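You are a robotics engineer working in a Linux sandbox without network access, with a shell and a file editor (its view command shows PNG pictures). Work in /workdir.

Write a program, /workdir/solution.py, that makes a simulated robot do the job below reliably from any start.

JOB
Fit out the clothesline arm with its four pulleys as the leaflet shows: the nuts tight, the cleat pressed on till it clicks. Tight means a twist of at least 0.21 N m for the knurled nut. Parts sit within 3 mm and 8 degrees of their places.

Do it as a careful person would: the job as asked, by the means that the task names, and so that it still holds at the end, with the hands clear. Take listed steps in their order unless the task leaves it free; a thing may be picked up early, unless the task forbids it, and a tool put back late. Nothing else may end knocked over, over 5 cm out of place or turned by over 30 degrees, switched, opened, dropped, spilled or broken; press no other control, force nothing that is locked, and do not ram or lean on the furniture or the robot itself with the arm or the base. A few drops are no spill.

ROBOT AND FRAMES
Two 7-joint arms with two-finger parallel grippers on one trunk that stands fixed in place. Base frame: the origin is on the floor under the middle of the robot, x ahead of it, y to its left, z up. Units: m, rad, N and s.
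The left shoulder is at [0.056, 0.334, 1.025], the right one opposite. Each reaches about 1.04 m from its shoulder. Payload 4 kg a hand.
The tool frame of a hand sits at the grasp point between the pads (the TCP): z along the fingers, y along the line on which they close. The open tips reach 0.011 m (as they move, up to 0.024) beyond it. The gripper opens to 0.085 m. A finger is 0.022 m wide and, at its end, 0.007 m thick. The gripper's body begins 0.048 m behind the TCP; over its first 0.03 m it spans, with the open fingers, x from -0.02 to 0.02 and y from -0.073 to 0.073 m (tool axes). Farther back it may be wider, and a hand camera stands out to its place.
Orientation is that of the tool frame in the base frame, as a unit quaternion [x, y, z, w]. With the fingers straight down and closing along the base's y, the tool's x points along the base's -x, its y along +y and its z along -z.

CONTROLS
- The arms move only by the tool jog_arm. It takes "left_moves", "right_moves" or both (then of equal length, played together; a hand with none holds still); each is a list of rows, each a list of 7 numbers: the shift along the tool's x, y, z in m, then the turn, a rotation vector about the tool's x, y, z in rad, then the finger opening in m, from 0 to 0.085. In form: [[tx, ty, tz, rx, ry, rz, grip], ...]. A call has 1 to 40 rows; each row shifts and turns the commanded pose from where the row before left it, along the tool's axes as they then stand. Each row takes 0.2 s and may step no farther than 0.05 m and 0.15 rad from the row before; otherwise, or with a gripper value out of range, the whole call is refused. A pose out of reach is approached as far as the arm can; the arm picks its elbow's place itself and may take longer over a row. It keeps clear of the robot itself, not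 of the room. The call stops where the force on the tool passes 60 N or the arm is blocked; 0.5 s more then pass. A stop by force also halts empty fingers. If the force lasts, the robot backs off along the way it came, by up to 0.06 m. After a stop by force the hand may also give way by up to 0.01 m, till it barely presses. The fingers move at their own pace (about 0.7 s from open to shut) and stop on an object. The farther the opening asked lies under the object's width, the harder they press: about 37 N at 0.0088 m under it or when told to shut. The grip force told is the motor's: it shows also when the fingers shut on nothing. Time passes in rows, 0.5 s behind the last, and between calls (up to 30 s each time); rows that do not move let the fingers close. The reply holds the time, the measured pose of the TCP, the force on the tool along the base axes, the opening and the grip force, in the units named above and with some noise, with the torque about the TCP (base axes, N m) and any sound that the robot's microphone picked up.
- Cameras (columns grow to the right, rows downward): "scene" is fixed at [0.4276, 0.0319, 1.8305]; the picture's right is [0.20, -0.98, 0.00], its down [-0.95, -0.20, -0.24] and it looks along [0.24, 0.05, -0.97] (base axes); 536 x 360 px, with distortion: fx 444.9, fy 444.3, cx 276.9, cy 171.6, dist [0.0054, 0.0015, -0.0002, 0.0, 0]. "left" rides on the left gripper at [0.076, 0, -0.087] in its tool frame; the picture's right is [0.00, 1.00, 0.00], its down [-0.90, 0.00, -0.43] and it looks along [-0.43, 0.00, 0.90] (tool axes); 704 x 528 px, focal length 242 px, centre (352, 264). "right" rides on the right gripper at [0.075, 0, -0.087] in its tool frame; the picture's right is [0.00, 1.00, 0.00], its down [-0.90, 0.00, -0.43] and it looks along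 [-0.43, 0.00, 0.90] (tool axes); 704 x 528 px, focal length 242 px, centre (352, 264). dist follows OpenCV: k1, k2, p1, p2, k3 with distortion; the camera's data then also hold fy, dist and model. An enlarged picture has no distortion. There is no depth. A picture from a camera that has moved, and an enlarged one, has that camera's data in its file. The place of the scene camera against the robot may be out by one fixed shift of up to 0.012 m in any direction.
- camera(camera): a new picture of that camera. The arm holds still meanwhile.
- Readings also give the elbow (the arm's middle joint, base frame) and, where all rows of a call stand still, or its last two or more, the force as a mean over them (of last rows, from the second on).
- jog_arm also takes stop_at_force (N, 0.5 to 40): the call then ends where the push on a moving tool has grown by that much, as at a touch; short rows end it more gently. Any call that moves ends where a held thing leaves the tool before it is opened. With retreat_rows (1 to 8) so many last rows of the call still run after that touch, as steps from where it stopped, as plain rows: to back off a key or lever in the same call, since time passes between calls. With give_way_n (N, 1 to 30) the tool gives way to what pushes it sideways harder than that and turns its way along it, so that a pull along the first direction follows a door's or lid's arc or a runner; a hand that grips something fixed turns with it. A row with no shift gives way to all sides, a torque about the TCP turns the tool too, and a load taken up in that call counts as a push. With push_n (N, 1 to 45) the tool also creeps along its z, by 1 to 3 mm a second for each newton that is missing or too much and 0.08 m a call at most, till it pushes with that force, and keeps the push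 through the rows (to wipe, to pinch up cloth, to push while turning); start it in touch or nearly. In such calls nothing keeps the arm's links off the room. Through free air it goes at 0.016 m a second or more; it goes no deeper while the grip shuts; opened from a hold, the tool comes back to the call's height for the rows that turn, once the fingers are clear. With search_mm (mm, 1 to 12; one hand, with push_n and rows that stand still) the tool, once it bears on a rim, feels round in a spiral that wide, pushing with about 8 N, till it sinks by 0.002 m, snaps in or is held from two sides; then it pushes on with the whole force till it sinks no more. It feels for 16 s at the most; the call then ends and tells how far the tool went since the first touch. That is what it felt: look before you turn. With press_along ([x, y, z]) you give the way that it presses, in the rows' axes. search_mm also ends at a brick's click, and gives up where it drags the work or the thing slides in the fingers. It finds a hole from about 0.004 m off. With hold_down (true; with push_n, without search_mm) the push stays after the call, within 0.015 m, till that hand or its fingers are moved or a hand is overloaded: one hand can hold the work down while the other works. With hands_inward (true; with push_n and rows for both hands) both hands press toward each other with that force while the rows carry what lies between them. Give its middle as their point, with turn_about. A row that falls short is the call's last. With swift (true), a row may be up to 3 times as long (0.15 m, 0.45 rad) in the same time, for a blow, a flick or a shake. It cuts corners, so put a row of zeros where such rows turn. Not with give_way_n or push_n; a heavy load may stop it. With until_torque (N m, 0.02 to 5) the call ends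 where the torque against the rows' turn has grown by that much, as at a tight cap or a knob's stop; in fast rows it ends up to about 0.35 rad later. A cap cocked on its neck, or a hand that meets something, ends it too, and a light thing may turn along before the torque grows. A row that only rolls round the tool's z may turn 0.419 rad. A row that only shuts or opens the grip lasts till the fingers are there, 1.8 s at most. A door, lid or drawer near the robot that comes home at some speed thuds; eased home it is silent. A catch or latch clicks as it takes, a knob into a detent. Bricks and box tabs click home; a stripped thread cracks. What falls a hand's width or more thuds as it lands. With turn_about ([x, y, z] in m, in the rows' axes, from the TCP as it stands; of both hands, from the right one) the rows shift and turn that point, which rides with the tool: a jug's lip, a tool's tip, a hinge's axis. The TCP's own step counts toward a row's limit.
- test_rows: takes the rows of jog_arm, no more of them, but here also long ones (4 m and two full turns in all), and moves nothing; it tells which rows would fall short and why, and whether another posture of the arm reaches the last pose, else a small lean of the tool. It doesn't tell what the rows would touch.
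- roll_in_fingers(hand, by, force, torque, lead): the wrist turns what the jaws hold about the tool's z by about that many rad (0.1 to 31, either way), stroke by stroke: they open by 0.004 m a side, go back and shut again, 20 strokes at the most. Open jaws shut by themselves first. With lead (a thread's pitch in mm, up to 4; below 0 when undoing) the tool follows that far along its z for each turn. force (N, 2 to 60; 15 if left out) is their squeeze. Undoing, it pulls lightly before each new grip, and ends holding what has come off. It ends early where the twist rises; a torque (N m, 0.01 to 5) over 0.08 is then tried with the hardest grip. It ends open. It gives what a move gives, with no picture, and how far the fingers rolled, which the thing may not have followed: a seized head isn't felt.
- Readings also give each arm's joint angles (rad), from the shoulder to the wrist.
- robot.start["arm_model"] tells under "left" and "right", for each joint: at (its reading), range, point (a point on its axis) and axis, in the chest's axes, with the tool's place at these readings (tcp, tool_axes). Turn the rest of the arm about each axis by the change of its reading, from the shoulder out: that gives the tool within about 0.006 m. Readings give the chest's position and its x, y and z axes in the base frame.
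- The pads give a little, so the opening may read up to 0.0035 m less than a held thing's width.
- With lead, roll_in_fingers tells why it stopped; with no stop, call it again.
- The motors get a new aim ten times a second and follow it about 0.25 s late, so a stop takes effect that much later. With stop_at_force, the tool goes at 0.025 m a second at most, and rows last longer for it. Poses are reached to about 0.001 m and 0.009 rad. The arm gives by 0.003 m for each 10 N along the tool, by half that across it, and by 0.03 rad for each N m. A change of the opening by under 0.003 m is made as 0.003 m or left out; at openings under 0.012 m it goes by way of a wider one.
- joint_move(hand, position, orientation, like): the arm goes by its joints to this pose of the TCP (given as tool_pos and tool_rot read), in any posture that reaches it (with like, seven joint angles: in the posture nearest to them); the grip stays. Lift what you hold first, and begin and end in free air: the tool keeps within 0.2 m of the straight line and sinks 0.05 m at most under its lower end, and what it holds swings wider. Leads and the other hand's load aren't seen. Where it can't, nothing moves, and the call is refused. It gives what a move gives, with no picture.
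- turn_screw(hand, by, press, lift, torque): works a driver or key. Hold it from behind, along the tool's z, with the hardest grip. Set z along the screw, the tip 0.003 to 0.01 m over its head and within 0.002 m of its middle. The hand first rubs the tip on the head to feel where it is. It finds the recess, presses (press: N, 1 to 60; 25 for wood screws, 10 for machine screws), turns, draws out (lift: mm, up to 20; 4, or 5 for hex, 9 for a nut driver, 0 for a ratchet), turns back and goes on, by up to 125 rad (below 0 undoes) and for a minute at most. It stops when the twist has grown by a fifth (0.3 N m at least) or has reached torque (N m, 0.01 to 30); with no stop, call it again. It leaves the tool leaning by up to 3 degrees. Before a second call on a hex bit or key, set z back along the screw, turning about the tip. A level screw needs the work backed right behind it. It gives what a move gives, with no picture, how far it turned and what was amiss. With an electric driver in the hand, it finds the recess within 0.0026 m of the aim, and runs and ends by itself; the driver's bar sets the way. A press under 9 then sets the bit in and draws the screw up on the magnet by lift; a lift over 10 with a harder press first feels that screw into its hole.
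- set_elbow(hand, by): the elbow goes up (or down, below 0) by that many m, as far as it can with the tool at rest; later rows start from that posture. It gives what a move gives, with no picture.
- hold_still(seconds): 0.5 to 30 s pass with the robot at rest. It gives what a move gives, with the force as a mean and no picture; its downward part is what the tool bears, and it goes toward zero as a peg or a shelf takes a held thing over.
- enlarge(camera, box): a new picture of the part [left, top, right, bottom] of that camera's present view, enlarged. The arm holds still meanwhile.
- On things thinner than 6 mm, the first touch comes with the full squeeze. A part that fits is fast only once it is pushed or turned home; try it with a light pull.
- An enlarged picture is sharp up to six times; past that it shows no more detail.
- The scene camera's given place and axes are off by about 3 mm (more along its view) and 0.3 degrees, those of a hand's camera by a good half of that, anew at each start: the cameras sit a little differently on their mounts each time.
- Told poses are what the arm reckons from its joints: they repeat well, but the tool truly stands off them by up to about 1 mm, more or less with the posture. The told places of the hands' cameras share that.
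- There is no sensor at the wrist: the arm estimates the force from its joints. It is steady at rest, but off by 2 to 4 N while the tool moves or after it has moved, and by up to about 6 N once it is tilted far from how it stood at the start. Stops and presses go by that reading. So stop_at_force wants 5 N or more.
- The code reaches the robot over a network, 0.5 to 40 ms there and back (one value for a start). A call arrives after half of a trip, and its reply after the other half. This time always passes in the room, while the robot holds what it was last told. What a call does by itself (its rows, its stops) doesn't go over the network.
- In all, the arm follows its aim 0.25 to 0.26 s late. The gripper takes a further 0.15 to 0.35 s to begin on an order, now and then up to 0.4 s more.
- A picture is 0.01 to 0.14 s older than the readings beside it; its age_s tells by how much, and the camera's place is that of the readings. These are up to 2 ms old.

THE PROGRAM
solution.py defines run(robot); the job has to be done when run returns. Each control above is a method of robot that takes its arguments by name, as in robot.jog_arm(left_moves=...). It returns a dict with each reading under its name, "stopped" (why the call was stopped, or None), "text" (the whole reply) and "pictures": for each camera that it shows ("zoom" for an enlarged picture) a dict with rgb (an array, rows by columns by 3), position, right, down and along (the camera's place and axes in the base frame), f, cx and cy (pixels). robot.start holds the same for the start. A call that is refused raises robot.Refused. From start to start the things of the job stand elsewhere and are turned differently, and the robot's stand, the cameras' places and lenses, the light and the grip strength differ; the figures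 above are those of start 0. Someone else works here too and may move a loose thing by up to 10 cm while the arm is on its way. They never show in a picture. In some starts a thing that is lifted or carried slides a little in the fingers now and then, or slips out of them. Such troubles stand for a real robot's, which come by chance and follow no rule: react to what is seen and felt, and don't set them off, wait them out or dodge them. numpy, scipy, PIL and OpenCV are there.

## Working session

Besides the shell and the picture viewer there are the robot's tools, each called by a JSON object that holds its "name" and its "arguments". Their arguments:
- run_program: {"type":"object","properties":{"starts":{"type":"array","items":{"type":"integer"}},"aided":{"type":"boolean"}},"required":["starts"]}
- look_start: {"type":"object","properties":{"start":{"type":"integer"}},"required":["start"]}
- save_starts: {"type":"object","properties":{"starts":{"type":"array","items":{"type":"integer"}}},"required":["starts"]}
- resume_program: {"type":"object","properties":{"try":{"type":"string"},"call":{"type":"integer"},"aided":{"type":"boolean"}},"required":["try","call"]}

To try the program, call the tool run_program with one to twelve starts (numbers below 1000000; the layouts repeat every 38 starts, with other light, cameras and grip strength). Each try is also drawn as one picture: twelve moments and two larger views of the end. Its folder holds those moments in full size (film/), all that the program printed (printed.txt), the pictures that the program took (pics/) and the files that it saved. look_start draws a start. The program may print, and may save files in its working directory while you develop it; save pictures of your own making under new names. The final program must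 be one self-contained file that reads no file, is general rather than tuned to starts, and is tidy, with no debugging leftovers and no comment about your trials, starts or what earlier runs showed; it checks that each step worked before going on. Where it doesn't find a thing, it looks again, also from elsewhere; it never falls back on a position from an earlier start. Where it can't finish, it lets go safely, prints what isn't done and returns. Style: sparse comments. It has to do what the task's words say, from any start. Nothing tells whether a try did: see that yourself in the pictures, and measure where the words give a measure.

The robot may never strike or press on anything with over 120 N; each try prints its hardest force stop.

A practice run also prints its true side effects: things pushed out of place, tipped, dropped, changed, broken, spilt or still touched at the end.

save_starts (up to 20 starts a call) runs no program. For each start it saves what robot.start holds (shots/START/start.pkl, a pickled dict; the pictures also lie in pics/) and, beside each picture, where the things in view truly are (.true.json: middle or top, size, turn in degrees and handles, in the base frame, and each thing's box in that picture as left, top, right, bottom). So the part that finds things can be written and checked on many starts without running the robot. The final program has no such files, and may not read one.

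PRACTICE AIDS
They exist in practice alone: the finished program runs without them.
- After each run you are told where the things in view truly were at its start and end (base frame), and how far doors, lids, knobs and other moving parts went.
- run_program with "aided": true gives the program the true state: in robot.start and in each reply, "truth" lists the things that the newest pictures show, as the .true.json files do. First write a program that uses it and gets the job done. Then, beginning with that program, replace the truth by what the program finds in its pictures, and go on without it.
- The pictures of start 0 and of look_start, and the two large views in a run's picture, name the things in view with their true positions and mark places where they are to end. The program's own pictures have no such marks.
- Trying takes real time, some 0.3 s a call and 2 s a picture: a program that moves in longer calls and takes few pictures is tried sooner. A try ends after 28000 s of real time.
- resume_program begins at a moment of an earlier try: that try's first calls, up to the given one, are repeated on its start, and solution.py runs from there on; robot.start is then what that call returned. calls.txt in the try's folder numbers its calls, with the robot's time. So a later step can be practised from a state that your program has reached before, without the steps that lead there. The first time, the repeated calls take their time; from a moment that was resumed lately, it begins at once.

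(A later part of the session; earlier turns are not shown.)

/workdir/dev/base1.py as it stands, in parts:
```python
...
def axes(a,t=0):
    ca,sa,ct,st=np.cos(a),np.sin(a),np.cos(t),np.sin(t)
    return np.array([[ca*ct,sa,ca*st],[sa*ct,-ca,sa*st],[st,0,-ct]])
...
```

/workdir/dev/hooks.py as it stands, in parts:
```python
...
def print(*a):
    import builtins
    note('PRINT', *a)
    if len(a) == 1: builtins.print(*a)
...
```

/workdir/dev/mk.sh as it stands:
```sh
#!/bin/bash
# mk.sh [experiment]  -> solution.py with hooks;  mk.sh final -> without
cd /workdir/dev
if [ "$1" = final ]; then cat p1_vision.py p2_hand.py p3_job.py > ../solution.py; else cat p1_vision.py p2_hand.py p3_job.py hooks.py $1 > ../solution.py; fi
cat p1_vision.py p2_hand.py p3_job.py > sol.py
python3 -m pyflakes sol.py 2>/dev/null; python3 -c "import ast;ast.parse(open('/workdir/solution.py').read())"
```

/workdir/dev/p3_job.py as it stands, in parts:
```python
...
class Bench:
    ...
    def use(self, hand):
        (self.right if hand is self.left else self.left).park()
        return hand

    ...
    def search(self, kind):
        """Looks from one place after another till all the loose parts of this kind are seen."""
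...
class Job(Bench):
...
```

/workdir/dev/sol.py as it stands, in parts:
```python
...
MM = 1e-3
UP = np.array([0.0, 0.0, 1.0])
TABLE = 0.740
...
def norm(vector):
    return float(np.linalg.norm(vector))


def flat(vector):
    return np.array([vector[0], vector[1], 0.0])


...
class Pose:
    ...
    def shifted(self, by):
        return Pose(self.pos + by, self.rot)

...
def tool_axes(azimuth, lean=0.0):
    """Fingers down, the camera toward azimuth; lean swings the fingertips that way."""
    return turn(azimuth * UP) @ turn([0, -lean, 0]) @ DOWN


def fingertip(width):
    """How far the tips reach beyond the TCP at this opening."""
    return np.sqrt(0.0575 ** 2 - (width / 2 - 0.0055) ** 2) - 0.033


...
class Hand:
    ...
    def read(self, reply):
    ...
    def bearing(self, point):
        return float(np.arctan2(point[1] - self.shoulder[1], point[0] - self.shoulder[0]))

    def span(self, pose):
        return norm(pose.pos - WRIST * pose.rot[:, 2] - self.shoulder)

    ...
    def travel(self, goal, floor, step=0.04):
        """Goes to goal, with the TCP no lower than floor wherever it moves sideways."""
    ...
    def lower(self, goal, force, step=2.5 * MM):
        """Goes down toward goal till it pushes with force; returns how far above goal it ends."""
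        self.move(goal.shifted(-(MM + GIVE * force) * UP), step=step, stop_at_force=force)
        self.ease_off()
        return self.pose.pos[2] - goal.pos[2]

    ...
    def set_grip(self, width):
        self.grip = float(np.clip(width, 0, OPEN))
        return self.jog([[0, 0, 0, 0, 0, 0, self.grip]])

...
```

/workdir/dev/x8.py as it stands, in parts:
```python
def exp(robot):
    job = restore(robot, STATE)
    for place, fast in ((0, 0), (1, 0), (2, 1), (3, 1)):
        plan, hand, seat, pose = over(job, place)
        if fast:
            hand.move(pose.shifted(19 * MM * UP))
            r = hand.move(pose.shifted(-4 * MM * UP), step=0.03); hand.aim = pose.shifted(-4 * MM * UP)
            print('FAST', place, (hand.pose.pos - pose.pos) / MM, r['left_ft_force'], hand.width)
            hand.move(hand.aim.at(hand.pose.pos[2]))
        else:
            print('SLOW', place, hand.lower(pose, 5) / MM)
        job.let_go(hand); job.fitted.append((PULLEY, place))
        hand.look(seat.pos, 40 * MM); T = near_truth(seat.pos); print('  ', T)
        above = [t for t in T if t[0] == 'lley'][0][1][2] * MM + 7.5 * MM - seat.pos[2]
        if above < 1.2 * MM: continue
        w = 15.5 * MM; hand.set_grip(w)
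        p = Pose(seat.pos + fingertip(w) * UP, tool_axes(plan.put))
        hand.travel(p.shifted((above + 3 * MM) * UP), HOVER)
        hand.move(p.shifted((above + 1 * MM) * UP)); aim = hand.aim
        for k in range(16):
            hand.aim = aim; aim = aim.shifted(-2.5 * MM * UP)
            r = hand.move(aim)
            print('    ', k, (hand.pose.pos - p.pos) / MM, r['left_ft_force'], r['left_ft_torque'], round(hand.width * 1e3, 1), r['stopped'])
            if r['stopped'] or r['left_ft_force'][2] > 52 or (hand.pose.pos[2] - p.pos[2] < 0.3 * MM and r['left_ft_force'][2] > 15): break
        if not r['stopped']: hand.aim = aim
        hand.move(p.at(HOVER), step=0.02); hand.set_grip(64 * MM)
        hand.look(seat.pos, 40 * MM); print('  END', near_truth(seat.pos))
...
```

View /tmp/a.png

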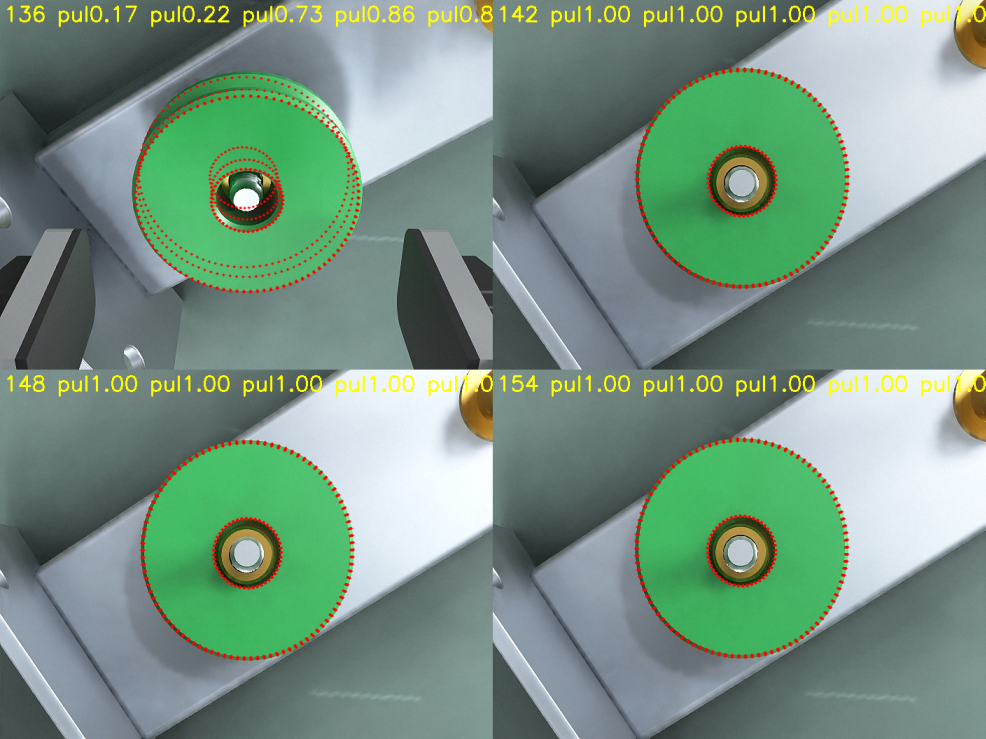

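```bash
cd /workdir/runs && sed -n '/PUSH_HOME \[215\]/,/PUSH_HOME \[244\]/p' 018_start3/notes.txt | grep -v " fit " | cut -c1-210; echo; sed -n '/PUSH_HOME \[244\]/,/PUSH_HOME \[326\]/p' 018_start3/notes.txt | grep -E "MOUNT|TAKE|fit (stud|guard)|PRINT|held|stop_at_force" | cut -c1-190 | head -70
```

```text
PUSH_HOME [215]  pulley 3 0.015026935932907715
  #216 jog_ l n1 t289.6 r544 p[682.1 -47.3 833. ] w15.7 F[-0.2  0.4  1.5] T[0.06 0.01 0.05] q6 1.18 q7 -0.03   
  #217 jog_ l n2 t290.6 r544 p[680.3 -45.3 820.1] w15.7 F[-0.5  2.2  2. ] T[-0.23 -0.02  0.06] q6 1.26 q7 -0.02   
  #218 jog_ l n20 t295.0 r564 p[683.5 -46.9 805.2] w15.7 F[-2.3  2.2  3.8] T[0.05 0.12 0.12] q6 1.23 q7 -0.02 {'stop_at_force': 36} stopped in row 19 (left hand): the force on the tool changed by as much as was
  #219 jog_ l n2 t295.9 r567 p[683.6 -46.9 832.3] w15.7 F[-0.6  1.3 -1.6] T[-0.06 -0.14 -0.02] q6 1.28 q7 -0.02   
  #220 jog_ l n4 t297.6 r569 p[630.9 -16.  842.6] w15.7 F[-0.6  1.2  0.8] T[-0.03 -0.07 -0.1 ] q6 0.80 q7 -0.06   
SIGHT_PART [220]  pulley 3
  -> pulley [683.74 -48.24 784.04] yaw -75.7 tilt 4.2 s0.97 [ 0.01 -0.08 -1.32]
PRINT above 9.043510402992782 gap 4.778332261000773 clicks 0
PUSH_HOME [221]  pulley 3 0.009043510402992783
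  #222 jog_ l n1 t298.5 r571 p[631.  -16.  842.2] w15.7 F[-0.7  1.   1.1] T[ 0.   -0.06 -0.05] q6 0.80 q7 -0.06   
  #223 jog_ l n3 t299.9 r572 p[680.6 -45.7 815.6] w15.7 F[-0.6  0.4  1.6] T[ 0.08  0.07 -0.04] q6 1.25 q7 -0.02   
  #224 jog_ l n18 t303.9 r588 p[680.6 -45.9 804.4] w15.7 F[-2.5  1.3  3.3] T[ 0.04 -0.21  0.03] q6 1.21 q7 -0.03 {'stop_at_force': 36} stopped in row 18 (left hand): the force on the tool changed by as much as 
  #225 jog_ l n7 t305.9 r596 p[682.2 -47.2 804.3] w15.9 F[-10.5   6.3  30.7] T[ 0.21 -0.11  0.05] q6 1.20 q7 -0.03 {'stop_at_force': 40}  
  #226 jog_ l n1 t306.6 r600 p[682.1 -47.2 804.2] w15.9 F[-12.5   7.5  34.1] T[ 0.22 -0.07  0.03] q6 1.20 q7 -0.03 {'stop_at_force': 40}  
  #227 jog_ l n1 t307.3 r603 p[682.2 -47.2 804.1] w15.9 F[-14.1   8.5  37.5] T[ 0.26 -0.02  0.03] q6 1.19 q7 -0.02 {'stop_at_force': 40}  
  #228 jog_ l n1 t308.0 r608 p[682.4 -47.5 803.4] w16.5 F[-15.3   9.3  40.7] T[0.28 0.04 0.  ] q6 1.19 q7 -0.02 {'stop_at_force': 40}  
  #229 jog_ l n1 t308.7 r611 p[682.3 -47.5 802.2] w16.5 F[-15.8   9.8  42.5] T[0.19 0.18 0.08] q6 1.19 q7 -0.02 {'stop_at_force': 40}  
  #230 jog_ l n1 t309.4 r615 p[682.4 -47.6 802. ] w16.7 F[-17.2  10.7  46. ] T[0.23 0.25 0.08] q6 1.19 q7 -0.02 {'stop_at_force': 40}  
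  #231 jog_ l n1 t310.1 r620 p[682.5 -47.6 801.7] w16.7 F[-18.5  10.8  49.3] T[0.23 0.31 0.06] q6 1.19 q7 -0.02 {'stop_at_force': 40}  
  #232 jog_ l n1 t311.3 r627 p[682.5 -47.6 801.3] w15.7 F[-3.6  1.5  6. ] T[0.15 0.03 0.01] q6 1.20 q7 -0.02 {'stop_at_force': 40} stopped in row 1 (left hand): the arm was blocked (hand on something outside); 
  #233 jog_ l n2 t312.2 r629 p[682.8 -48.  831.5] w15.7 F[-1.   0.8  1.3] T[ 0.06 -0.2   0.05] q6 1.25 q7 -0.02   ['stops so far: 1']
  #234 jog_ l n4 t313.8 r631 p[632.3 -16.  843. ] w15.7 F[-1.6  1.5  0.1] T[-0.03 -0.21  0.04] q6 0.80 q7 -0.06   ['stops so far: 1']
SIGHT_PART [234]  pulley 3
TROUBLE mount the pulley did not stay on its post
PRINT the pulley did not stay on its post; trying again
FREE_HANDS [235] 
FIND_RAIL [235] 
  #236 jog_ l n9 t316.3 r635 p[ 469.8   60.2 1048.8] w15.7 F[0.5 1.3 0.6] T[ 0.    0.25 -0.09] q6 1.01 q7 -0.79   ['stops so far: 1']
  #238 jog_ l n7 t319.6 r640 p[568.  197.5 843.4] w15.7 F[-2.1  0.9  0.7] T[ 0.   -0.2  -0.09] q6 0.49 q7 -0.01   ['stops so far: 1']
  #240 jog_ l n4 t321.7 r643 p[614.2  56.6 843.1] w15.7 F[ 0.3 -0.5  1.5] T[0.23 0.18 0.02] q6 0.69 q7 -0.04   ['stops so far: 1']
  rail tube [627.7  180.22 758.  ] yaw -75.2 tilt 0.0 s0.00
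TAKE_UP_AGAIN [241] pulley 3
  #242 jog_ l n3 t323.0 r645 p[637.5 -19.9 842.3] w15.7 F[-0.8  1.1  1.2] T[-0.04 -0.15 -0.04] q6 0.83 q7 -0.04   ['stops so far: 1']
SIGHT_PART [242]  pulley 3
  -> pulley [689.01 -51.52 778.49] yaw -75.3 tilt 3.3 s0.97 [ 0.01 -0.06 -1.31]
SIGHT_PART [243]  pulley 3
  -> pulley [688.7  -51.66 778.04] yaw -75.3 tilt 3.0 s0.97 [ 0.   -0.06 -1.31]
PRINT above 3.035993186529806 gap 2.0 clicks 0
PUSH_HOME [244]  pulley 3 0.003035993186529806

  #248 jog_ r n16 t338.2 r670 p[689.9 -52.1 799.2] w15.9 F[ 0.5 -1.6  3.4] T[ 0.1   0.18 -0.34] q6 1.33 q7 -0.18 {'stop_at_force': 36} stopped in row 16 (right hand): the force on the tool c
PRINT above 3.3516567125089214 gap -0.24562646538028865 clicks 0
TAKE [252] right guard [ 770. -314.  773.] yaw 84.0 tilt 0.0 s0.81 lean 0.10 cross True take -0.10 put 0.26 cost 1.6
    @255 fit guard [ 769.42 -315.16  772.94] yaw 85.2 tilt 0.0 s1.00 d[-0.08 -0.16 -0.06] from s0.87
  #257 jog_ r n5 t360.8 r695 p[ 768.3 -314.9  782.5] w32.1 F[ 0.5 -0.6  1. ] T[ 0.09 -0.02 -0.35] q6 1.15 q7 -0.27 {'stop_at_force': 8}  ['stops so far: 1']
    @259 fit guard [ 768.8  -314.99  772.99] yaw 85.1 tilt 0.0 s0.94 d[-0.63  0.07 -0.01] from s0.81
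  held guard [-0.89 -0.02  9.87] [-1.57  0.   -0.1 ] s0.94 w23.5
    @261 fit guard [549.12   8.61 783.49] yaw 104.9 tilt 0.1 s0.33 d[ 0.32 -0.22 -0.4 ] from s0.94
    @261 fit guard [548.92   8.86 780.62] yaw 105.0 tilt 1.6 s0.74 d[ 0.11  0.03 -3.27] from s0.94
    @261 fit guard [548.76   8.83 780.14] yaw 105.0 tilt 1.5 s0.81 d[-0.04 -0.   -1.25] from s0.94
    @261 fit guard [548.57   8.78 779.78] yaw 105.0 tilt 1.4 s0.81 d[-0.24 -0.06  0.89] from s0.94
    @261 fit guard [548.37   8.72 779.41] yaw 105.0 tilt 1.4 s0.81 d[-0.44 -0.12  3.02] from s0.94
    @261 fit guard [548.16   8.65 778.97] yaw 105.0 tilt 1.3 s0.81 d[-0.65 -0.19  5.08] from s0.94
  held guard [-1.31 -0.03 13.59] [-1.57 -0.   -0.07] s0.81 w23.5
  #262 jog_ r n7 t368.6 r710 p[549.5   8.7 783. ] w24.0 F[-0.1  0.2  0.8] T[-0.07  0.02 -0.08] q6 0.88 q7 -0.70 {'stop_at_force': 5} stopped in row 7 (right hand): the force on the tool chan
TAKE [264] left guard [549.   8. 769.] yaw -75.2 tilt 0.0 s0.00 lean 0.00 cross False take -1.31 put -1.31 cost 0.3
    @267 fit guard [548.07   8.11 769.03] yaw -75.0 tilt 0.0 s0.93 d[0.07 0.11 0.03] from s0.94
  #269 jog_ l n5 t382.6 r725 p[547.1   8.2 770.4] w72.4 F[-0.1 -0.4  1. ] T[0.18 0.01 0.04] q6 0.92 q7 0.57 {'stop_at_force': 8}  ['stops so far: 1']
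    @271 fit guard [547.09   7.89 768.81] yaw -74.9 tilt 0.0 s0.79 d[-0.37 -0.05 -0.19] from s0.00
  held guard [0.22 0.37 2.69] [-0.01 -0.01  0.  ] s0.79 w65.1
MOUNT [271] left guard [548.07   8.11 769.  ] yaw -75.0 tilt 0.0 s0.00 lean 0.00 cross False take -1.31 put -1.31 cost 0.3 0
    @273 fit stud [628.24 180.28 787.  ] yaw -75.2 tilt 0.0 s0.93 d[0.04 0.06 0.  ] from s0.88
    @274 fit guard [608.41 252.54 837.41] yaw -75.1 tilt 0.2 s0.92 d[0.01 0.04 0.  ] from s0.79
  held guard [0.18 0.34 2.69] [-0.   -0.01  0.  ] s0.92 w65.1
    @276 fit guard [627.57 180.15 819.74] yaw -74.2 tilt 0.1 s0.05 d[-0.03  0.01  0.03] from s0.92
    @276 fit guard [627.33 180.78 816.38] yaw -74.7 tilt 0.6 s0.69 d[-0.27  0.63 -3.33] from s0.92
    @276 fit guard [627.11 181.58 815.32] yaw -74.7 tilt 1.4 s0.75 d[-0.49  1.43 -1.89] from s0.92
    @276 fit guard [626.98 182.05 814.69] yaw -74.8 tilt 1.8 s0.74 d[-0.62  1.91 -0.02] from s0.92
    @276 fit guard [627.36 181.28 812.95] yaw -73.7 tilt 3.2 s0.46 d[-0.25  1.14  0.74] from s0.92
    @276 fit guard [626.81 180.53 810.61] yaw -75.0 tilt 0.2 s0.10 d[-0.79  0.39  0.89] from s0.92
  held guard [-1.32  0.44  7.09] [-0.01  0.   -0.02] s0.75 w65.1
  #278 jog_ l n17 t393.0 r752 p[628.5 178.4 795.2] w65.1 F[-2.4 -0.1  0.9] T[ 0.06 -0.35  0.  ] q6 0.95 q7 0.91 {'stop_at_force': 6} stopped in row 13 (left hand): the force on the tool chan
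PRINT guard 0 gap 8.584120180842092 entry 10.000000000000062 [-0.44 -0.85  8.58]
    @280 fit stud [627.76 180.13 787.  ] yaw -75.2 tilt 0.0 s0.94 d[ 0.02 -0.15  0.  ] from s0.87
    @281 fit guard [610.2  252.69 837.44] yaw -75.3 tilt 0.4 s0.74 d[ 0.    0.01 -0.04] from s0.75
  held guard [-1.33  0.43  7.13] [-0.01  0.   -0.02] s0.74 w65.1
    @283 fit guard [628.39 180.24 819.04] yaw -75.3 tilt 0.2 s0.74 d[ 0.    0.02 -0.01] from s0.74
  held guard [-1.36  0.42  7.13] [-0.01  0.   -0.02] s0.74 w65.1
  #285 jog_ l n18 t400.4 r774 p[628.6 179.3 795.4] w65.1 F[1.  1.4 2.2] T[ 0.01  0.23 -0.01] q6 0.96 q7 0.91 {'stop_at_force': 6} stopped in row 15 (left hand): the force on the tool changed
PRINT guard 0 gap 8.73767928036795 entry 10.000000000000062 [0.14 0.23 8.74]
    @287 fit stud [627.86 180.44 787.  ] yaw -75.2 tilt 0.0 s0.89 d[0.1  0.06 0.  ] from s0.86
    @288 fit guard [609.02 252.26 837.6 ] yaw -75.4 tilt 0.1 s0.83 d[ 0.01  0.01 -0.04] from s0.74
  held guard [-1.37  0.41  7.17] [-0.01  0.   -0.02] s0.83 w65.1
    @290 fit guard [627.64 180.52 820.  ] yaw -75.2 tilt 0.3 s0.72 d[ 0.    0.02 -0.  ] from s0.83
  held guard [-1.39  0.4   7.17] [-0.01  0.   -0.02] s0.72 w65.1
  #292 jog_ l n19 t407.9 r795 p[629.  179.4 795.5] w65.1 F[-0.3 -0.1  1. ] T[0.11 0.01 0.05] q6 0.95 q7 0.90 {'stop_at_force': 6} stopped in row 15 (left hand): the force on the tool changed
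PRINT guard 0 gap 8.7966171555659 entry 10.000000000000062 [0.45 0.06 8.8 ]
    @294 fit stud [627.92 180.53 787.  ] yaw -75.2 tilt 0.0 s0.94 d[0.05 0.1  0.  ] from s0.87
    @295 fit guard [609.48 253.89 836.78] yaw -75.2 tilt 0.2 s0.73 d[-0.01  0.01 -0.02] from s0.72
  held guard [-1.4   0.41  7.19] [-0.01  0.   -0.02] s0.73 w65.1
    @297 fit guard [627.6  180.22 819.38] yaw -75.2 tilt 0.1 s0.77 d[0.   0.02 0.  ] from s0.73
  held guard [-1.42  0.4   7.19] [-0.01  0.   -0.02] s0.77 w65.1
  #299 jog_ l n19 t415.8 r815 p[628.9 180.2 794.3] w65.1 F[-1.   0.7  2.7] T[0.06 0.08 0.02] q6 0.95 q7 0.91 {'stop_at_force': 6} stopped in row 16 (left hand): the force on the tool changed
PRINT guard 0 gap 7.582647656751651 entry 10.000000000000062 [0.29 0.8  7.58]
    @301 fit stud [627.67 180.56 787.  ] yaw -75.2 tilt 0.0 s0.84 d[0.   0.03 0.  ] from s0.87
    @302 fit guard [608.51 253.43 837.93] yaw -75.4 tilt 0.0 s0.65 d[ 0.   -0.   -0.05] from s0.77
    @302 fit guard [608.58 253.7  837.44] yaw -76.8 tilt 2.0 s0.66 d[ 0.08  0.27 -0.54] from s0.77
    @302 fit guard [608.99 253.12 836.93] yaw -75.4 tilt 7.6 s0.72 d[ 0.48 -0.31  1.44] from s0.77
    @302 fit guard [608.48 254.21 834.06] yaw -74.6 tilt 2.9 s0.50 d[-0.03  0.78  1.08] from s0.77
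    @302 fit guard [607.23 254.71 831.53] yaw -74.9 tilt 3.1 s0.35 d[-1.28  1.28  1.05] from s0.77
    @302 fit guard [608.34 253.37 826.76] yaw -74.9 tilt 5.3 s0.05 d[-0.17 -0.06 -1.22] from s0.77
  held guard [-1.03  0.01  8.25] [-0.   -0.   -0.15] s0.72 w65.1
    @304 fit guard [627.9  180.3  819.83] yaw -75.3 tilt 0.4 s0.74 d[ 0.02 -0.    0.04] from s0.72
  held guard [-1.01 -0.01  8.21] [-0.   -0.   -0.15] s0.74 w65.1
  #306 jog_ l n19 t424.6 r837 p[627.3 181.9 785.8] w65.1 F[0.  0.8 3.1] T[ 0.02 -0.1   0.07] q6 0.83 q7 1.00 {'stop_at_force': 6} stopped in row 19 (left hand): the force on the tool changed
PRINT guard 0 gap -1.9703764617160502 entry 10.000000000000062 [-0.32  1.08 -1.97]
    @309 fit guard [627.36 180.08 779.28] yaw -75.1 tilt 0.7 s0.70 d[-0.31 -0.48 -0.22] from s0.00
    @309 fit guard [627.39 179.96 779.6 ] yaw -75.1 tilt 0.8 s0.70 d[-0.28 -0.6  -2.4 ] from s0.00
    @309 fit guard [627.46 179.77 779.79] yaw -75.0 tilt 1.9 s0.66 d[-0.21 -0.79 -4.71] from s0.00
    @309 fit guard [627.22 180.72 782.54] yaw -75.4 tilt 1.2 s0.34 d[-0.45  0.17 -4.46] from s0.00
```

```bash
cd /workdir/runs && grep -B32 "TROUBLE mount the bush" 018_start10/notes.txt | cut -c1-200
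```

```text
CHECK_HOLD [67] 
    @68 fit bush [470.19 394.27 763.11] yaw 0.0 tilt 0.0 s0.28 d[-0.02  0.02  0.03] from s0.27
    @68 fit bush [468.91 394.66 760.22] yaw -0.1 tilt 6.9 s0.62 d[-1.29  0.41 -2.86] from s0.27
    @68 fit bush [470.46 395.   761.31] yaw -0.0 tilt 0.7 s0.97 d[0.26 0.75 0.73] from s0.27
    @68 fit bush [470.23 394.97 761.01] yaw -0.0 tilt 0.6 s0.98 d[0.03 0.72 2.93] from s0.27
    @68 fit bush [468.5  393.88 755.23] yaw 0.1 tilt 6.7 s0.33 d[-1.7  -0.37 -0.35] from s0.27
    @68 fit bush [469.29 394.08 752.17] yaw -0.2 tilt 12.2 s0.31 d[-0.91 -0.17 -0.91] from s0.27
  held bush [-1.29 -0.61 11.59] [ 0.14  0.01 -0.  ] s0.98 w14.1
  held bush [-1.29 -0.61 11.59] [ 0.14  0.01 -0.  ] s0.98 w14.1
MOUNT [68] left bush [470.52 394.43 763.  ] yaw 0.0 tilt 0.0 s0.73 lean 0.00 cross False take 0.14 put -0.38 cost 1.8 1
  #69 jog_ l n12 t93.4 r166 p[493.7 158.1 838.8] w14.1 F[-0.7  1.1 -0.9] T[-0.19  0.04 -0.12] q6 0.82 q7 -0.32   
    @70 fit stud [562.58 131.69 787.  ] yaw -97.7 tilt 0.0 s0.91 d[-0.07  0.16  0.  ] from s0.61
CHECK_HOLD [70] 
    @71 fit bush [492.96 159.29 827.23] yaw -30.0 tilt 0.6 s1.00 d[ 0.01 -0.01  0.02] from s0.98
  held bush [-1.28 -0.61 11.57] [ 0.14  0.01 -0.  ] s1.00 w14.1
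  #72 jog_ l n4 t94.8 r172 p[563.5 130.2 821.7] w14.1 F[ 0.8 -0.5  1.7] T[ 0.22 -0.02 -0.03] q6 0.94 q7 -0.27   
CHECK_HOLD [72] 
    @73 fit bush [562.68 131.36 810.16] yaw -30.0 tilt 0.1 s1.00 d[ 0.02 -0.01  0.02] from s1.00
  held bush [-1.26 -0.61 11.54] [ 0.14  0.01 -0.  ] s1.00 w14.1
  #74 jog_ l n1 t95.6 r175 p[562.9 130.7 820.4] w14.1 F[ 1.1 -0.7  0.9] T[0.32 0.12 0.05] q6 0.93 q7 -0.27   
  #75 jog_ l n16 t99.5 r182 p[563.5 130.7 786.2] w14.1 F[-0.7 -0.2  0.9] T[ 0.12 -0.07  0.  ] q6 0.86 q7 -0.29 {'stop_at_force': 6} stopped in row 16 (left hand): the force on the tool changed by as m
PRINT bush 1 gap -2.339383688006902 entry 29.000000000000025 [ 0.08  0.18 -2.34]
  #76 jog_ l n1 t101.1 r184 p[563.6 130.7 786.2] w20.7 F[-0.4 -0.3  0.5] T[ 0.12 -0.09  0.  ] q6 0.86 q7 -0.29   
  #77 jog_ l n3 t102.2 r185 p[563.7 130.6 833.5] w20.7 F[ 1.  -0.6 -1. ] T[ 0.17  0.05 -0.12] q6 0.96 q7 -0.26   
SIGHT_PART [77]  bush 1
    @78 fit bush [562.6  131.52 776.51] yaw -97.8 tilt 3.9 s0.48 d[ 0.02 -0.17 -0.49] from s0.00
    @78 fit bush [562.52 131.81 779.66] yaw -97.7 tilt 2.2 s0.20 d[-0.05  0.12  0.16] from s0.00
    @78 fit bush [562.51 131.82 781.89] yaw -97.7 tilt 1.7 s0.20 d[-0.06  0.13 -0.11] from s0.00
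    @78 fit bush [562.63 131.7  782.53] yaw -97.7 tilt 1.4 s0.20 d[ 0.05  0.01 -1.97] from s0.00
    @78 fit bush [562.55 131.75 786.45] yaw -97.7 tilt 1.9 s0.11 d[-0.03  0.06 -0.55] from s0.00
    @78 fit bush [562.45 131.69 790.72] yaw -97.7 tilt 0.7 s0.12 d[-0.13  0.    1.22] from s0.00
    @78 fit bush [562.49 131.73 792.26] yaw -97.7 tilt 1.5 s0.10 d[-0.09  0.04  0.26] from s0.00
TROUBLE mount the bush did not stay on its post
```

```bash
cd /workdir/runs && for s in 0 3 15 1 6 9 10 14; do grep "  #" 018_start$s/notes.txt | tail -1 | cut -c1-40; ls -ld --time-style=full-iso 018_start$s/notes.txt | cut -c30-80; done; grep -B45 "TROUBLE mount the bush" 018_start10/notes.txt | head -14 | cut -c1-200; cd ../dev; python3 show.py 018_start10 2 0.7 63-68 78
```

```text
  #169 jog_ l n4 t221.6 r439 p[612.2 219
6 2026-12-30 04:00:12.570331708 +0000 018_start0/no
  #376 jog_ l n4 t544.3 r1054 p[617.7  5
0 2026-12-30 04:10:25.598154089 +0000 018_start3/no
  #176 jog_ l n4 t263.3 r456 p[588.6  81
0 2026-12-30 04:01:20.068609658 +0000 018_start15/n
  #183 jog_ l n4 t252.7 r473 p[630.5 199
4 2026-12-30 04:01:36.418100441 +0000 018_start1/no
  #155 jog_ l n4 t208.0 r386 p[539.5 210
9 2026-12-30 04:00:13.183012991 +0000 018_start6/no
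  #167 jog_ l n4 t237.6 r436 p[500.3 187
3 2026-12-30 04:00:09.417238244 +0000 018_start9/no
  #392 jog_ l n5 t832.5 r2091 p[530.4 -8
7 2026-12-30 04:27:45.432174160 +0000 018_start10/n
  #467 jog_ l n4 t952.3 r2507 p[584.5   
7 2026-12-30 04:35:32.876356285 +0000 018_start14/n
    @61 fit bush [573.32 210.6  786.76] yaw -97.7 tilt 1.1 s0.13 d[-0.05 -0.21 -0.24] from s0.00
    @61 fit bush [573.28 210.9  791.06] yaw -97.7 tilt 1.6 s0.12 d[-0.08  0.09  1.56] from s0.00
    @61 fit bush [573.28 210.9  793.31] yaw -97.7 tilt 1.2 s0.08 d[-0.09  0.09  1.31] from s0.00
  -> bush [573.59 211.33 775.49] yaw -97.7 tilt 0.5 s0.78 [-0.01 -0.   -1.71]
PRINT above -1.5131767828570064 gap -2.0647538961646728 clicks 0
FIT [61] bush 1
TAKE [61] left bush [472. 393. 763.] yaw 0.0 tilt 0.0 s0.73 lean 0.00 cross False take 0.14 put -0.38 cost 1.8
  #62 jog_ l n7 t86.2 r150 p[402.7 383.2 832.9] w30.3 F[ 0.4 -0.9 -0.8] T[ 0.15  0.08 -0.15] q6 0.58 q7 -0.23   
    @63 fit bush [470.52 394.43 762.77] yaw 0.0 tilt 0.0 s0.96 d[ 0.02 -0.07 -0.23] from s0.70
  #64 jog_ l n3 t87.4 r153 p[471.1 394.6 792.4] w30.3 F[-0.1  1.3  1.2] T[-0.25  0.06 -0.05] q6 0.59 q7 -0.24   
  #65 jog_ l n5 t88.9 r155 p[471.7 394.5 772.7] w30.3 F[ 1.1 -1.3  0.5] T[0.18 0.12 0.03] q6 0.54 q7 -0.26 {'stop_at_force': 8}  
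  #66 jog_ l n1 t90.2 r158 p[471.6 394.5 772.6] w14.1 F[ 1.  -1.3  0.5] T[0.19 0.12 0.03] q6 0.54 q7 -0.26   
    @67 fit bush [470.2  394.25 763.08] yaw 0.0 tilt 0.0 s0.27 d[-0.32 -0.14  0.08] from s0.73
CHECK_HOLD [67] 
```

View /tmp/a.png

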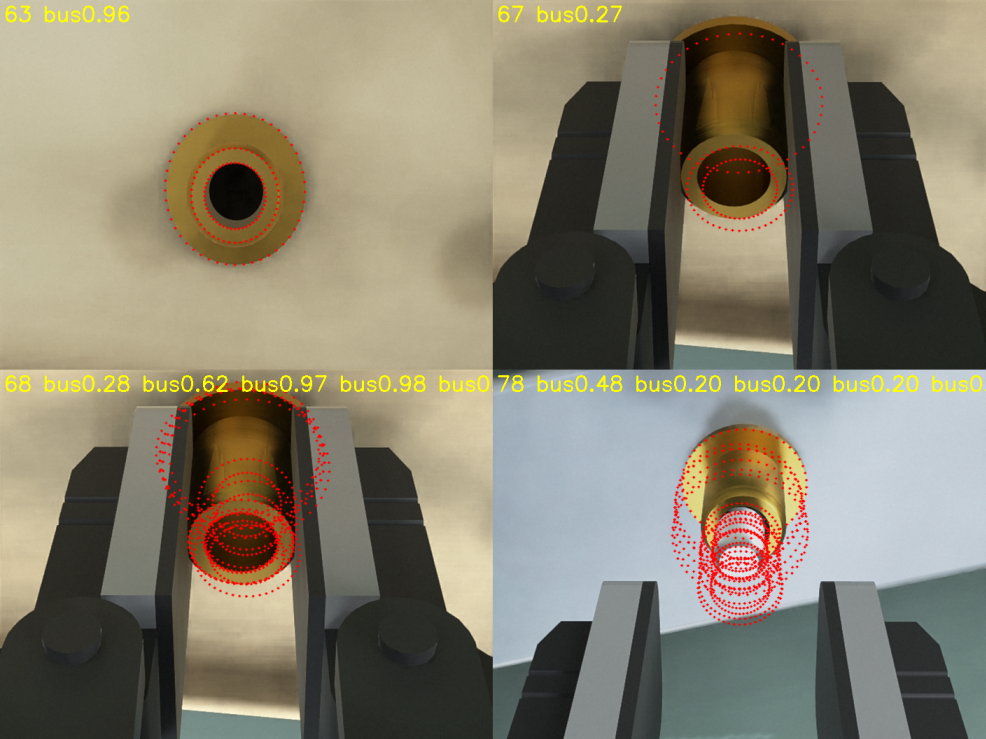

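```bash
cd /workdir/dev && cat > t11.py <<'E'
import re,sys,glob
for r in sorted(glob.glob('/workdir/runs/'+sys.argv[1]+'*')):
    L=open(r+'/notes.txt').read().split('\n')
    print('==',r[-10:],[l for l in L if l.startswith('CAL')])
    for i,l in enumerate(L):
        if l.startswith('TAKE ['):
            seg=[]
            for m in L[i+1:]:
                if m.startswith(('TAKE [','FIT')): break
                seg.append(m)
            fits=[m for m in seg if ' fit ' in m]
            gaps=[float(m.split('gap ')[1].split()[0]) for m in seg if m.startswith('PRINT') and 'entry' in m]
            w=l.split()
            if len(fits)>1 and (len(sys.argv)<3 or sys.argv[2] in l):
                print(w[1],w[2][0],w[3],'lean',l.split('lean ')[1][:4],'|',re.search(r's[\d.]+ d\[.*\]',fits[0]).group(),'|',re.search(r's[\d.]+ d\[.*\]',fits[1]).group(),[round(g,1) for g in gaps])
E
python3 t11.py 018 bush; python3 t11.py 018_start10
```

```text
== 018_start0 ['CAL right True [-0.76  0.85 -0.18] [-3.35 -3.15 -4.99]', 'CAL left True [-5.07  1.18  3.13] [ 3.66 -5.8  -7.77]']
[56] l bush lean 0.00 | s0.90 d[ 0.08 -0.07  0.05] | s0.98 d[-0.46 -0.62  0.23] [29.3, 0.1]
[79] l bush lean 0.00 | s0.94 d[ 0.19 -0.29  0.03] | s0.99 d[ 0.2  -0.55  0.02] [27.9, 0.2]
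[102] l bush lean 0.10 | s0.99 d[-0.16  0.1   0.1 ] | s0.98 d[-0.6   0.26  0.15] [0.2]
[118] l bush lean 0.10 | s1.00 d[ 0.1  -0.08  0.08] | s0.95 d[0.64 0.05 0.08] [0.1]
== 018_start1 ['CAL right True [ 0.41  1.08 -0.56] [ 2.04 -1.91 -1.26]', 'CAL left True [-0.81 -0.31 -1.66] [-1.    3.31  0.91]']
[56] l bush lean 0.00 | s0.98 d[-0.08  0.19 -0.05] | s1.00 d[-0.21  0.3  -0.09] [0.0]
[72] l bush lean 0.00 | s0.98 d[-0.11  0.19 -0.05] | s1.00 d[ 0.05  0.37 -0.11] [-0.5]
[88] l bush lean 0.00 | s1.00 d[ 0.15 -0.24  0.03] | s1.00 d[-0.31 -0.04 -0.04] [-0.2]
[104] l bush lean 0.00 | s1.00 d[-0.14  0.23  0.04] | s0.99 d[-0.47 -0.27  0.05] [-0.3]
== 18_start10 ['CAL right True [-1.48 -1.37  0.05] [-3.89  0.09  4.18]', 'CAL left True [ 0.45 -1.12  1.9 ] [-0.92  8.53  3.24]']
[44] l bush lean 0.00 | s0.94 d[ 0.08  0.02 -0.26] | s0.27 d[-0.19 -0.16  0.04] [-2.1]
[61] l bush lean 0.00 | s0.96 d[ 0.02 -0.07 -0.23] | s0.27 d[-0.32 -0.14  0.08] [-2.3]
[93] l bush lean 0.10 | s1.00 d[-0.08  0.21 -0.18] | s0.96 d[-0.69  0.48 -0.59] [-0.5]
[109] l bush lean 0.00 | s0.99 d[-0.13  0.1  -0.18] | s0.99 d[ 0.79 -0.37 -0.59] [-1.0]
== 18_start14 ['CAL right True [ 0.26  0.11 -0.2 ] [-1.57  0.34 -0.39]', 'CAL left True [-2.24  1.89 -1.33] [ 5.52  4.3  -4.12]']
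[44] l bush lean 0.00 | s0.95 d[ 0.22 -0.09 -0.17] | s1.00 d[ 0.09 -0.25 -0.3 ] [-0.2]
[60] l bush lean 0.00 | s0.97 d[ 0.09  0.02 -0.12] | s1.00 d[ 0.44 -0.13 -0.39] [-0.2]
[76] l bush lean 0.00 | s1.00 d[-0.33 -0.18 -0.08] | s0.99 d[ 0.29  0.07 -0.25] [-0.4]
[92] l bush lean 0.00 | s0.99 d[-0.07 -0.15 -0.06] | s0.98 d[ 0.29 -0.01 -0.21] [-0.4]
== 18_start15 ['CAL right True [ 1.52  2.05 -1.21] [ 0.13 -4.5  -2.72]', 'CAL left True [-1.53 -0.21  0.01] [0.47 1.63 1.14]']
[58] l bush lean 0.00 | s0.98 d[-0.06 -0.12  0.02] | s0.98 d[-0.05 -0.06  0.06] [0.3]
[74] l bush lean 0.05 | s1.00 d[-0.17 -0.03  0.06] | s0.94 d[-0.02 -0.09  0.11] [0.1]
[90] r bush lean 0.25 | s1.00 d[-0.01 -0.09 -0.05] | s0.83 d[0.08 0.04 0.  ] []
[109] l bush lean 0.25 | s1.00 d[ 0.29 -0.11  0.03] | s0.92 d[ 0.05 -0.08  0.08] [0.1]
[125] l bush lean 0.45 | s0.99 d[0.1  0.11 0.04] | s0.98 d[ 0.11 -0.57  0.16] [0.1]
== 018_start3 ['CAL right True [ 0.38 -1.41 -4.91] [ 1.66 -0.69 -1.87]', 'CAL left True [-1.16  1.23 -0.94] [-0.04  0.37 -2.81]']
[56] l bush lean 0.00 | s0.99 d[0.13 0.17 0.02] | s0.99 d[-0.11 -0.31  0.07] [0.1]
[84] l bush lean 0.00 | s1.00 d[-0.09  0.18 -0.  ] | s1.00 d[-0.04 -0.34  0.08] [27.5, -0.0]
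[107] l bush lean 0.00 | s0.97 d[0.07 0.27 0.04] | s0.99 d[-0.4   0.38  0.16] [0.1]
[123] l bush lean 0.15 | s1.00 d[ 0.12 -0.15  0.02] | s0.99 d[ 0.34 -0.03  0.09] [0.2]
== 018_start6 ['CAL right True [ 0.16 -0.92  0.5 ] [-1.5   4.19  1.44]', 'CAL left True [-1.34 -0.07  0.77] [-2.19 -2.09  1.27]']
[56] l bush lean 0.00 | s0.97 d[ 0.15 -0.25 -0.08] | s1.00 d[ 0.21 -0.08 -0.13] [0.1]
[72] l bush lean 0.00 | s0.97 d[ 0.3  -0.04 -0.09] | s0.97 d[ 0.17 -0.07 -0.1 ] [-0.4]
[88] l bush lean 0.00 | s1.00 d[-0.25 -0.19 -0.05] | s0.99 d[ 0.11  0.02 -0.12] [-0.1]
[104] l bush lean 0.10 | s1.00 d[ 0.21  0.21 -0.05] | s0.99 d[ 0.12 -0.01 -0.08] [-0.1]
== 018_start9 ['CAL right True [ 1.14 -0.73 -0.07] [-6.27  2.22  1.15]', 'CAL left True [ 1.67  0.66 -3.34] [-3.66 -4.12 -0.56]']
[56] l bush lean 0.00 | s0.94 d[-0.19  0.06 -0.05] | s1.00 d[-0.07 -0.4  -0.01] [0.1]
[84] l bush lean 0.00 | s1.00 d[-0.01 -0.11 -0.08] | s0.98 d[ 0.03 -0.42  0.  ] [0.1]
[100] l bush lean 0.10 | s1.00 d[ 0.03 -0.02 -0.  ] | s1.00 d[ 0.38  0.21 -0.06] [0.2]
[116] l bush lean 0.10 | s0.92 d[-0.01 -0.03  0.05] | s0.94 d[ 0.28 -0.41  0.05] [0.4]
== 18_start10 ['CAL right True [-1.48 -1.37  0.05] [-3.89  0.09  4.18]', 'CAL left True [ 0.45 -1.12  1.9 ] [-0.92  8.53  3.24]']
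[44] l bush lean 0.00 | s0.94 d[ 0.08  0.02 -0.26] | s0.27 d[-0.19 -0.16  0.04] [-2.1]
[61] l bush lean 0.00 | s0.96 d[ 0.02 -0.07 -0.23] | s0.27 d[-0.32 -0.14  0.08] [-2.3]
[93] l bush lean 0.10 | s1.00 d[-0.08  0.21 -0.18] | s0.96 d[-0.69  0.48 -0.59] [-0.5]
[109] l bush lean 0.00 | s0.99 d[-0.13  0.1  -0.18] | s0.99 d[ 0.79 -0.37 -0.59] [-1.0]
[125] l pulley lean 0.00 | s0.88 d[ 0.34 -0.06 -0.35] | s0.89 d[ 0.54  0.65 -0.69] [12.6]
[147] l pulley lean 0.00 | s0.82 d[ 0.19 -0.04 -0.34] | s0.76 d[ 1.02  0.62 -0.87] [13.8]
[169] l pulley lean 0.00 | s0.82 d[ 0.2   0.24 -0.36] | s0.92 d[ 0.46  0.75 -0.74] [5.9]
[191] l pulley lean 0.00 | s0.81 d[ 0.15  0.29 -0.32] | s0.86 d[ 0.76  0.88 -0.85] [13.0]
[213] r guard lean 0.25 | s0.89 d[-0.06  0.19  0.02] | s0.99 d[-0.1   0.27 -0.1 ] [0.0]
[230] r guard lean 0.00 | s0.95 d[-0.21  0.19 -0.07] | s0.99 d[-0.08  0.04 -0.1 ] [0.3]
[246] r guard lean 0.00 | s0.91 d[-0.11  0.11 -0.02] | s0.99 d[-0.06  0.   -0.04] [0.4]
[262] r guard lean 0.00 | s0.93 d[-0.    0.03 -0.07] | s1.00 d[-0.07  0.17 -0.09] [0.3]
[278] l nut lean 0.00 | s1.00 d[-0.5  -0.04 -0.4 ] | s0.99 d[ 0.62 -0.8  -0.85] [6.3]
[302] r nut lean 0.00 | s0.98 d[ 0.23 -0.13 -0.15] | s0.96 d[ 0.03  0.04 -0.12] [7.1]
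[326] r nut lean 0.00 | s0.98 d[ 0.19 -0.04 -0.13] | s0.95 d[ 0.11  0.04 -0.11] [6.7]
[349] r nut lean 0.00 | s0.95 d[ 0.19 -0.19 -0.13] | s1.00 d[ 0.1   0.53 -0.21] [6.9]
[372] l cleat lean 0.05 | s0.76 d[-0.12  0.13 -0.27] | s0.90 d[ 0.56 -0.67 -0.76] [6.7]
```

```bash
cd /workdir/dev && cat > x9.py <<'E'
def exp(robot):
    job = Job(robot); hand = job.use(job.left)
    hand.set_grip(16 * MM)
    for xy, lean in (((0.45, 0.12), 0), ((0.55, 0.08), 0), ((0.62, 0.04), 0), ((0.66, 0.0), 0), ((0.66, 0.0), 0.2), ((0.66, -0.08), 0.3), ((0.64, -0.16), 0.45)):
        top = np.array([*xy, TABLE]); axes = tool_axes(hand.bearing(top), lean)
        pose = Pose(top + 11 * MM * np.sin(lean) * UP - fingertip(16 * MM) * axes[:, 2], axes)
        out = pose.heading
        hand.travel(pose.shifted(5 * MM * UP), TABLE + 0.05)
        hand.lower(pose, 6)
        res = []
        def row(d):
            r = robot.jog_arm(left_moves=[[*(hand.aim.rot.T @ d), 0, 0, 0, hand.grip]] + [[0] * 6 + [hand.grip]] * 3)
            F = np.array(r['left_ft_force']); p = np.array(r['left_tool_pos']) - pose.pos
            res.append([F @ out, F[2], p @ out / MM, p[2] / MM])
            return r
        row(0 * UP); row(-12 * MM * UP); row(-1.5 * MM * out); row(-6 * MM * UP - 1.5 * MM * out); row(-2 * MM * out)
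        hand.read(row(28 * MM * UP + 5 * MM * out)); hand.aim = hand.pose
        print('r %.3f span %.3f lean %.2f' % (norm(flat(top - hand.shoulder)), hand.span(pose), lean) + str(np.array(res).round(1).tolist()))
DEV = exp
E
./mk.sh x9.py
```

```text
(no output)
```

{"name": "run_program", "arguments": {"starts": [3]}}

```text
start 3: the program ran to its end; ended at 79 s after 51 calls; force stops 0; side effects: pa tray b is still touched; picture: runs/019_start3/film.png
truly, at the start (base frame, m): clothesline arm middle [0.755, 0.056, 0.77], turned -90.0 degrees; pulley bush middle [0.617, 0.456, 0.753], turned -86.0 degrees; line pulley middle [0.775, 0.435, 0.751], turned -86.0 degrees; line guard middle [0.779, -0.207, 0.758], turned -95.0 degrees; pulley bush middle [0.621, 0.402, 0.753], turned -86.0 degrees; line pulley middle [0.782, 0.335, 0.751], turned -86.0 degrees; line guard middle [0.774, -0.261, 0.758], turned -95.0 degrees; pulley bush middle [0.625, 0.348, 0.753], turned -86.0 degrees; line pulley middle [0.689, 0.43, 0.751], turned -86.0 degrees; line guard middle [0.769, -0.315, 0.758], turned -95.0 degrees; pulley bush middle [0.628, 0.294, 0.753], turned -86.0 degrees; line pulley middle [0.696, 0.33, 0.751], turned -86.0 degrees; line guard middle [0.765, -0.369, 0.758], turned -95.0 degrees; knurled nut middle [0.696, -0.2, 0.752], turned -95.0 degrees; knurled nut middle [0.691, -0.254, 0.752], turned -95.0 degrees; knurled nut middle [0.687, -0.308, 0.752], turned -95.0 degrees
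truly, at the end (base frame, m): clothesline arm middle [0.755, 0.056, 0.77], turned -90.0 degrees; pulley bush middle [0.617, 0.456, 0.753], turned -86.0 degrees; line pulley middle [0.775, 0.435, 0.751], turned -86.0 degrees; line guard middle [0.779, -0.208, 0.758], turned -95.0 degrees; pulley bush middle [0.621, 0.402, 0.753], turned -86.0 degrees; line pulley middle [0.782, 0.335, 0.751], turned -86.0 degrees; line guard middle [0.775, -0.262, 0.758], turned -95.0 degrees; pulley bush middle [0.625, 0.348, 0.753], turned -86.0 degrees; line pulley middle [0.689, 0.43, 0.751], turned -86.0 degrees; line guard middle [0.77, -0.316, 0.758], turned -95.0 degrees; pulley bush middle [0.628, 0.294, 0.753], turned -86.0 degrees; line pulley middle [0.696, 0.33, 0.751], turned -86.0 degrees; line guard middle [0.765, -0.37, 0.758], turned -95.0 degrees; knurled nut middle [0.697, -0.201, 0.752], turned -95.0 degrees; knurled nut middle [0.692, -0.255, 0.752], turned -95.0 degrees; knurled nut middle [0.687, -0.309, 0.752], turned -95.0 degrees
r 0.448 span 0.451 lean 0.00[[-2.3, 1.6, 0.0, -5.6], [-1.9, 0.6, -0.4, -17.7], [-1.8, 0.6, -1.9, -17.7], [-1.3, 1.2, -3.5, -23.6], [-1.3, 0.9, -5.2, -23.8], [-2.0, -0.6, -0.5, 4.6]]
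r 0.555 span 0.558 lean 0.00[[-0.7, 0.9, 0.0, -0.4], [-8.4, 22.0, -0.0, -0.5], [-6.2, 21.1, -0.1, -0.5], [-6.5, 30.3, -0.1, -0.5], [-4.1, 29.4, -0.1, -0.5], [-0.7, -0.2, -0.0, 9.4]]
r 0.636 span 0.638 lean 0.00[[-0.3, 1.3, 0.2, -0.6], [-8.2, 19.3, 0.2, -0.7], [-6.2, 18.7, 0.2, -0.7], [-6.4, 26.1, 0.1, -0.7], [-5.1, 25.8, 0.0, -0.7], [-0.4, 0.6, 0.7, 9.5]]
r 0.690 span 0.692 lean 0.00[[-0.8, 2.6, -0.0, -0.5], [-9.0, 18.8, -0.0, -0.5], [-6.6, 18.2, -0.0, -0.5], [-5.7, 24.6, -0.2, -0.5], [-2.5, 23.5, -0.3, -0.4], [-2.5, 1.6, -0.2, 10.0]]
r 0.690 span 0.625 lean 0.20[[0.1, 1.5, 0.4, -0.6], [-7.8, 17.7, 0.6, -0.7], [-6.1, 17.3, 0.5, -0.7], [-5.7, 24.2, 0.4, -0.7], [-2.7, 23.0, 0.2, -0.6], [-0.5, -0.4, 0.2, 9.2]]
r 0.732 span 0.635 lean 0.30[[0.4, 3.2, -0.0, -0.6], [-7.0, 17.9, 0.4, -0.7], [-4.2, 17.1, 0.3, -0.7], [-6.7, 24.4, 0.2, -0.7], [-2.9, 22.8, 0.0, -0.7], [0.3, 1.0, -0.4, 9.2]]
Traceback (most recent call last):
  File "solution.py", line 1198, in run
    (DEV or _run)(SPY)
    ~~~~~~~~~~~~~^^^^^
  File "solution.py", line 1253, in exp
    hand.travel(pose.shifted(5 * MM * UP), TABLE + 0.05)
    ~~~~~~~~~~~^^^^^^^^^^^^^^^^^^^^^^^^^^^^^^^^^^^^^^^^^
  File "solution.py", line 500, in travel
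    raise Trouble(f"the {self.side} hand did not get there: {stopped or 'out of reach'}")
<run_path>.Trouble: the left hand did not get there: out of reach
```

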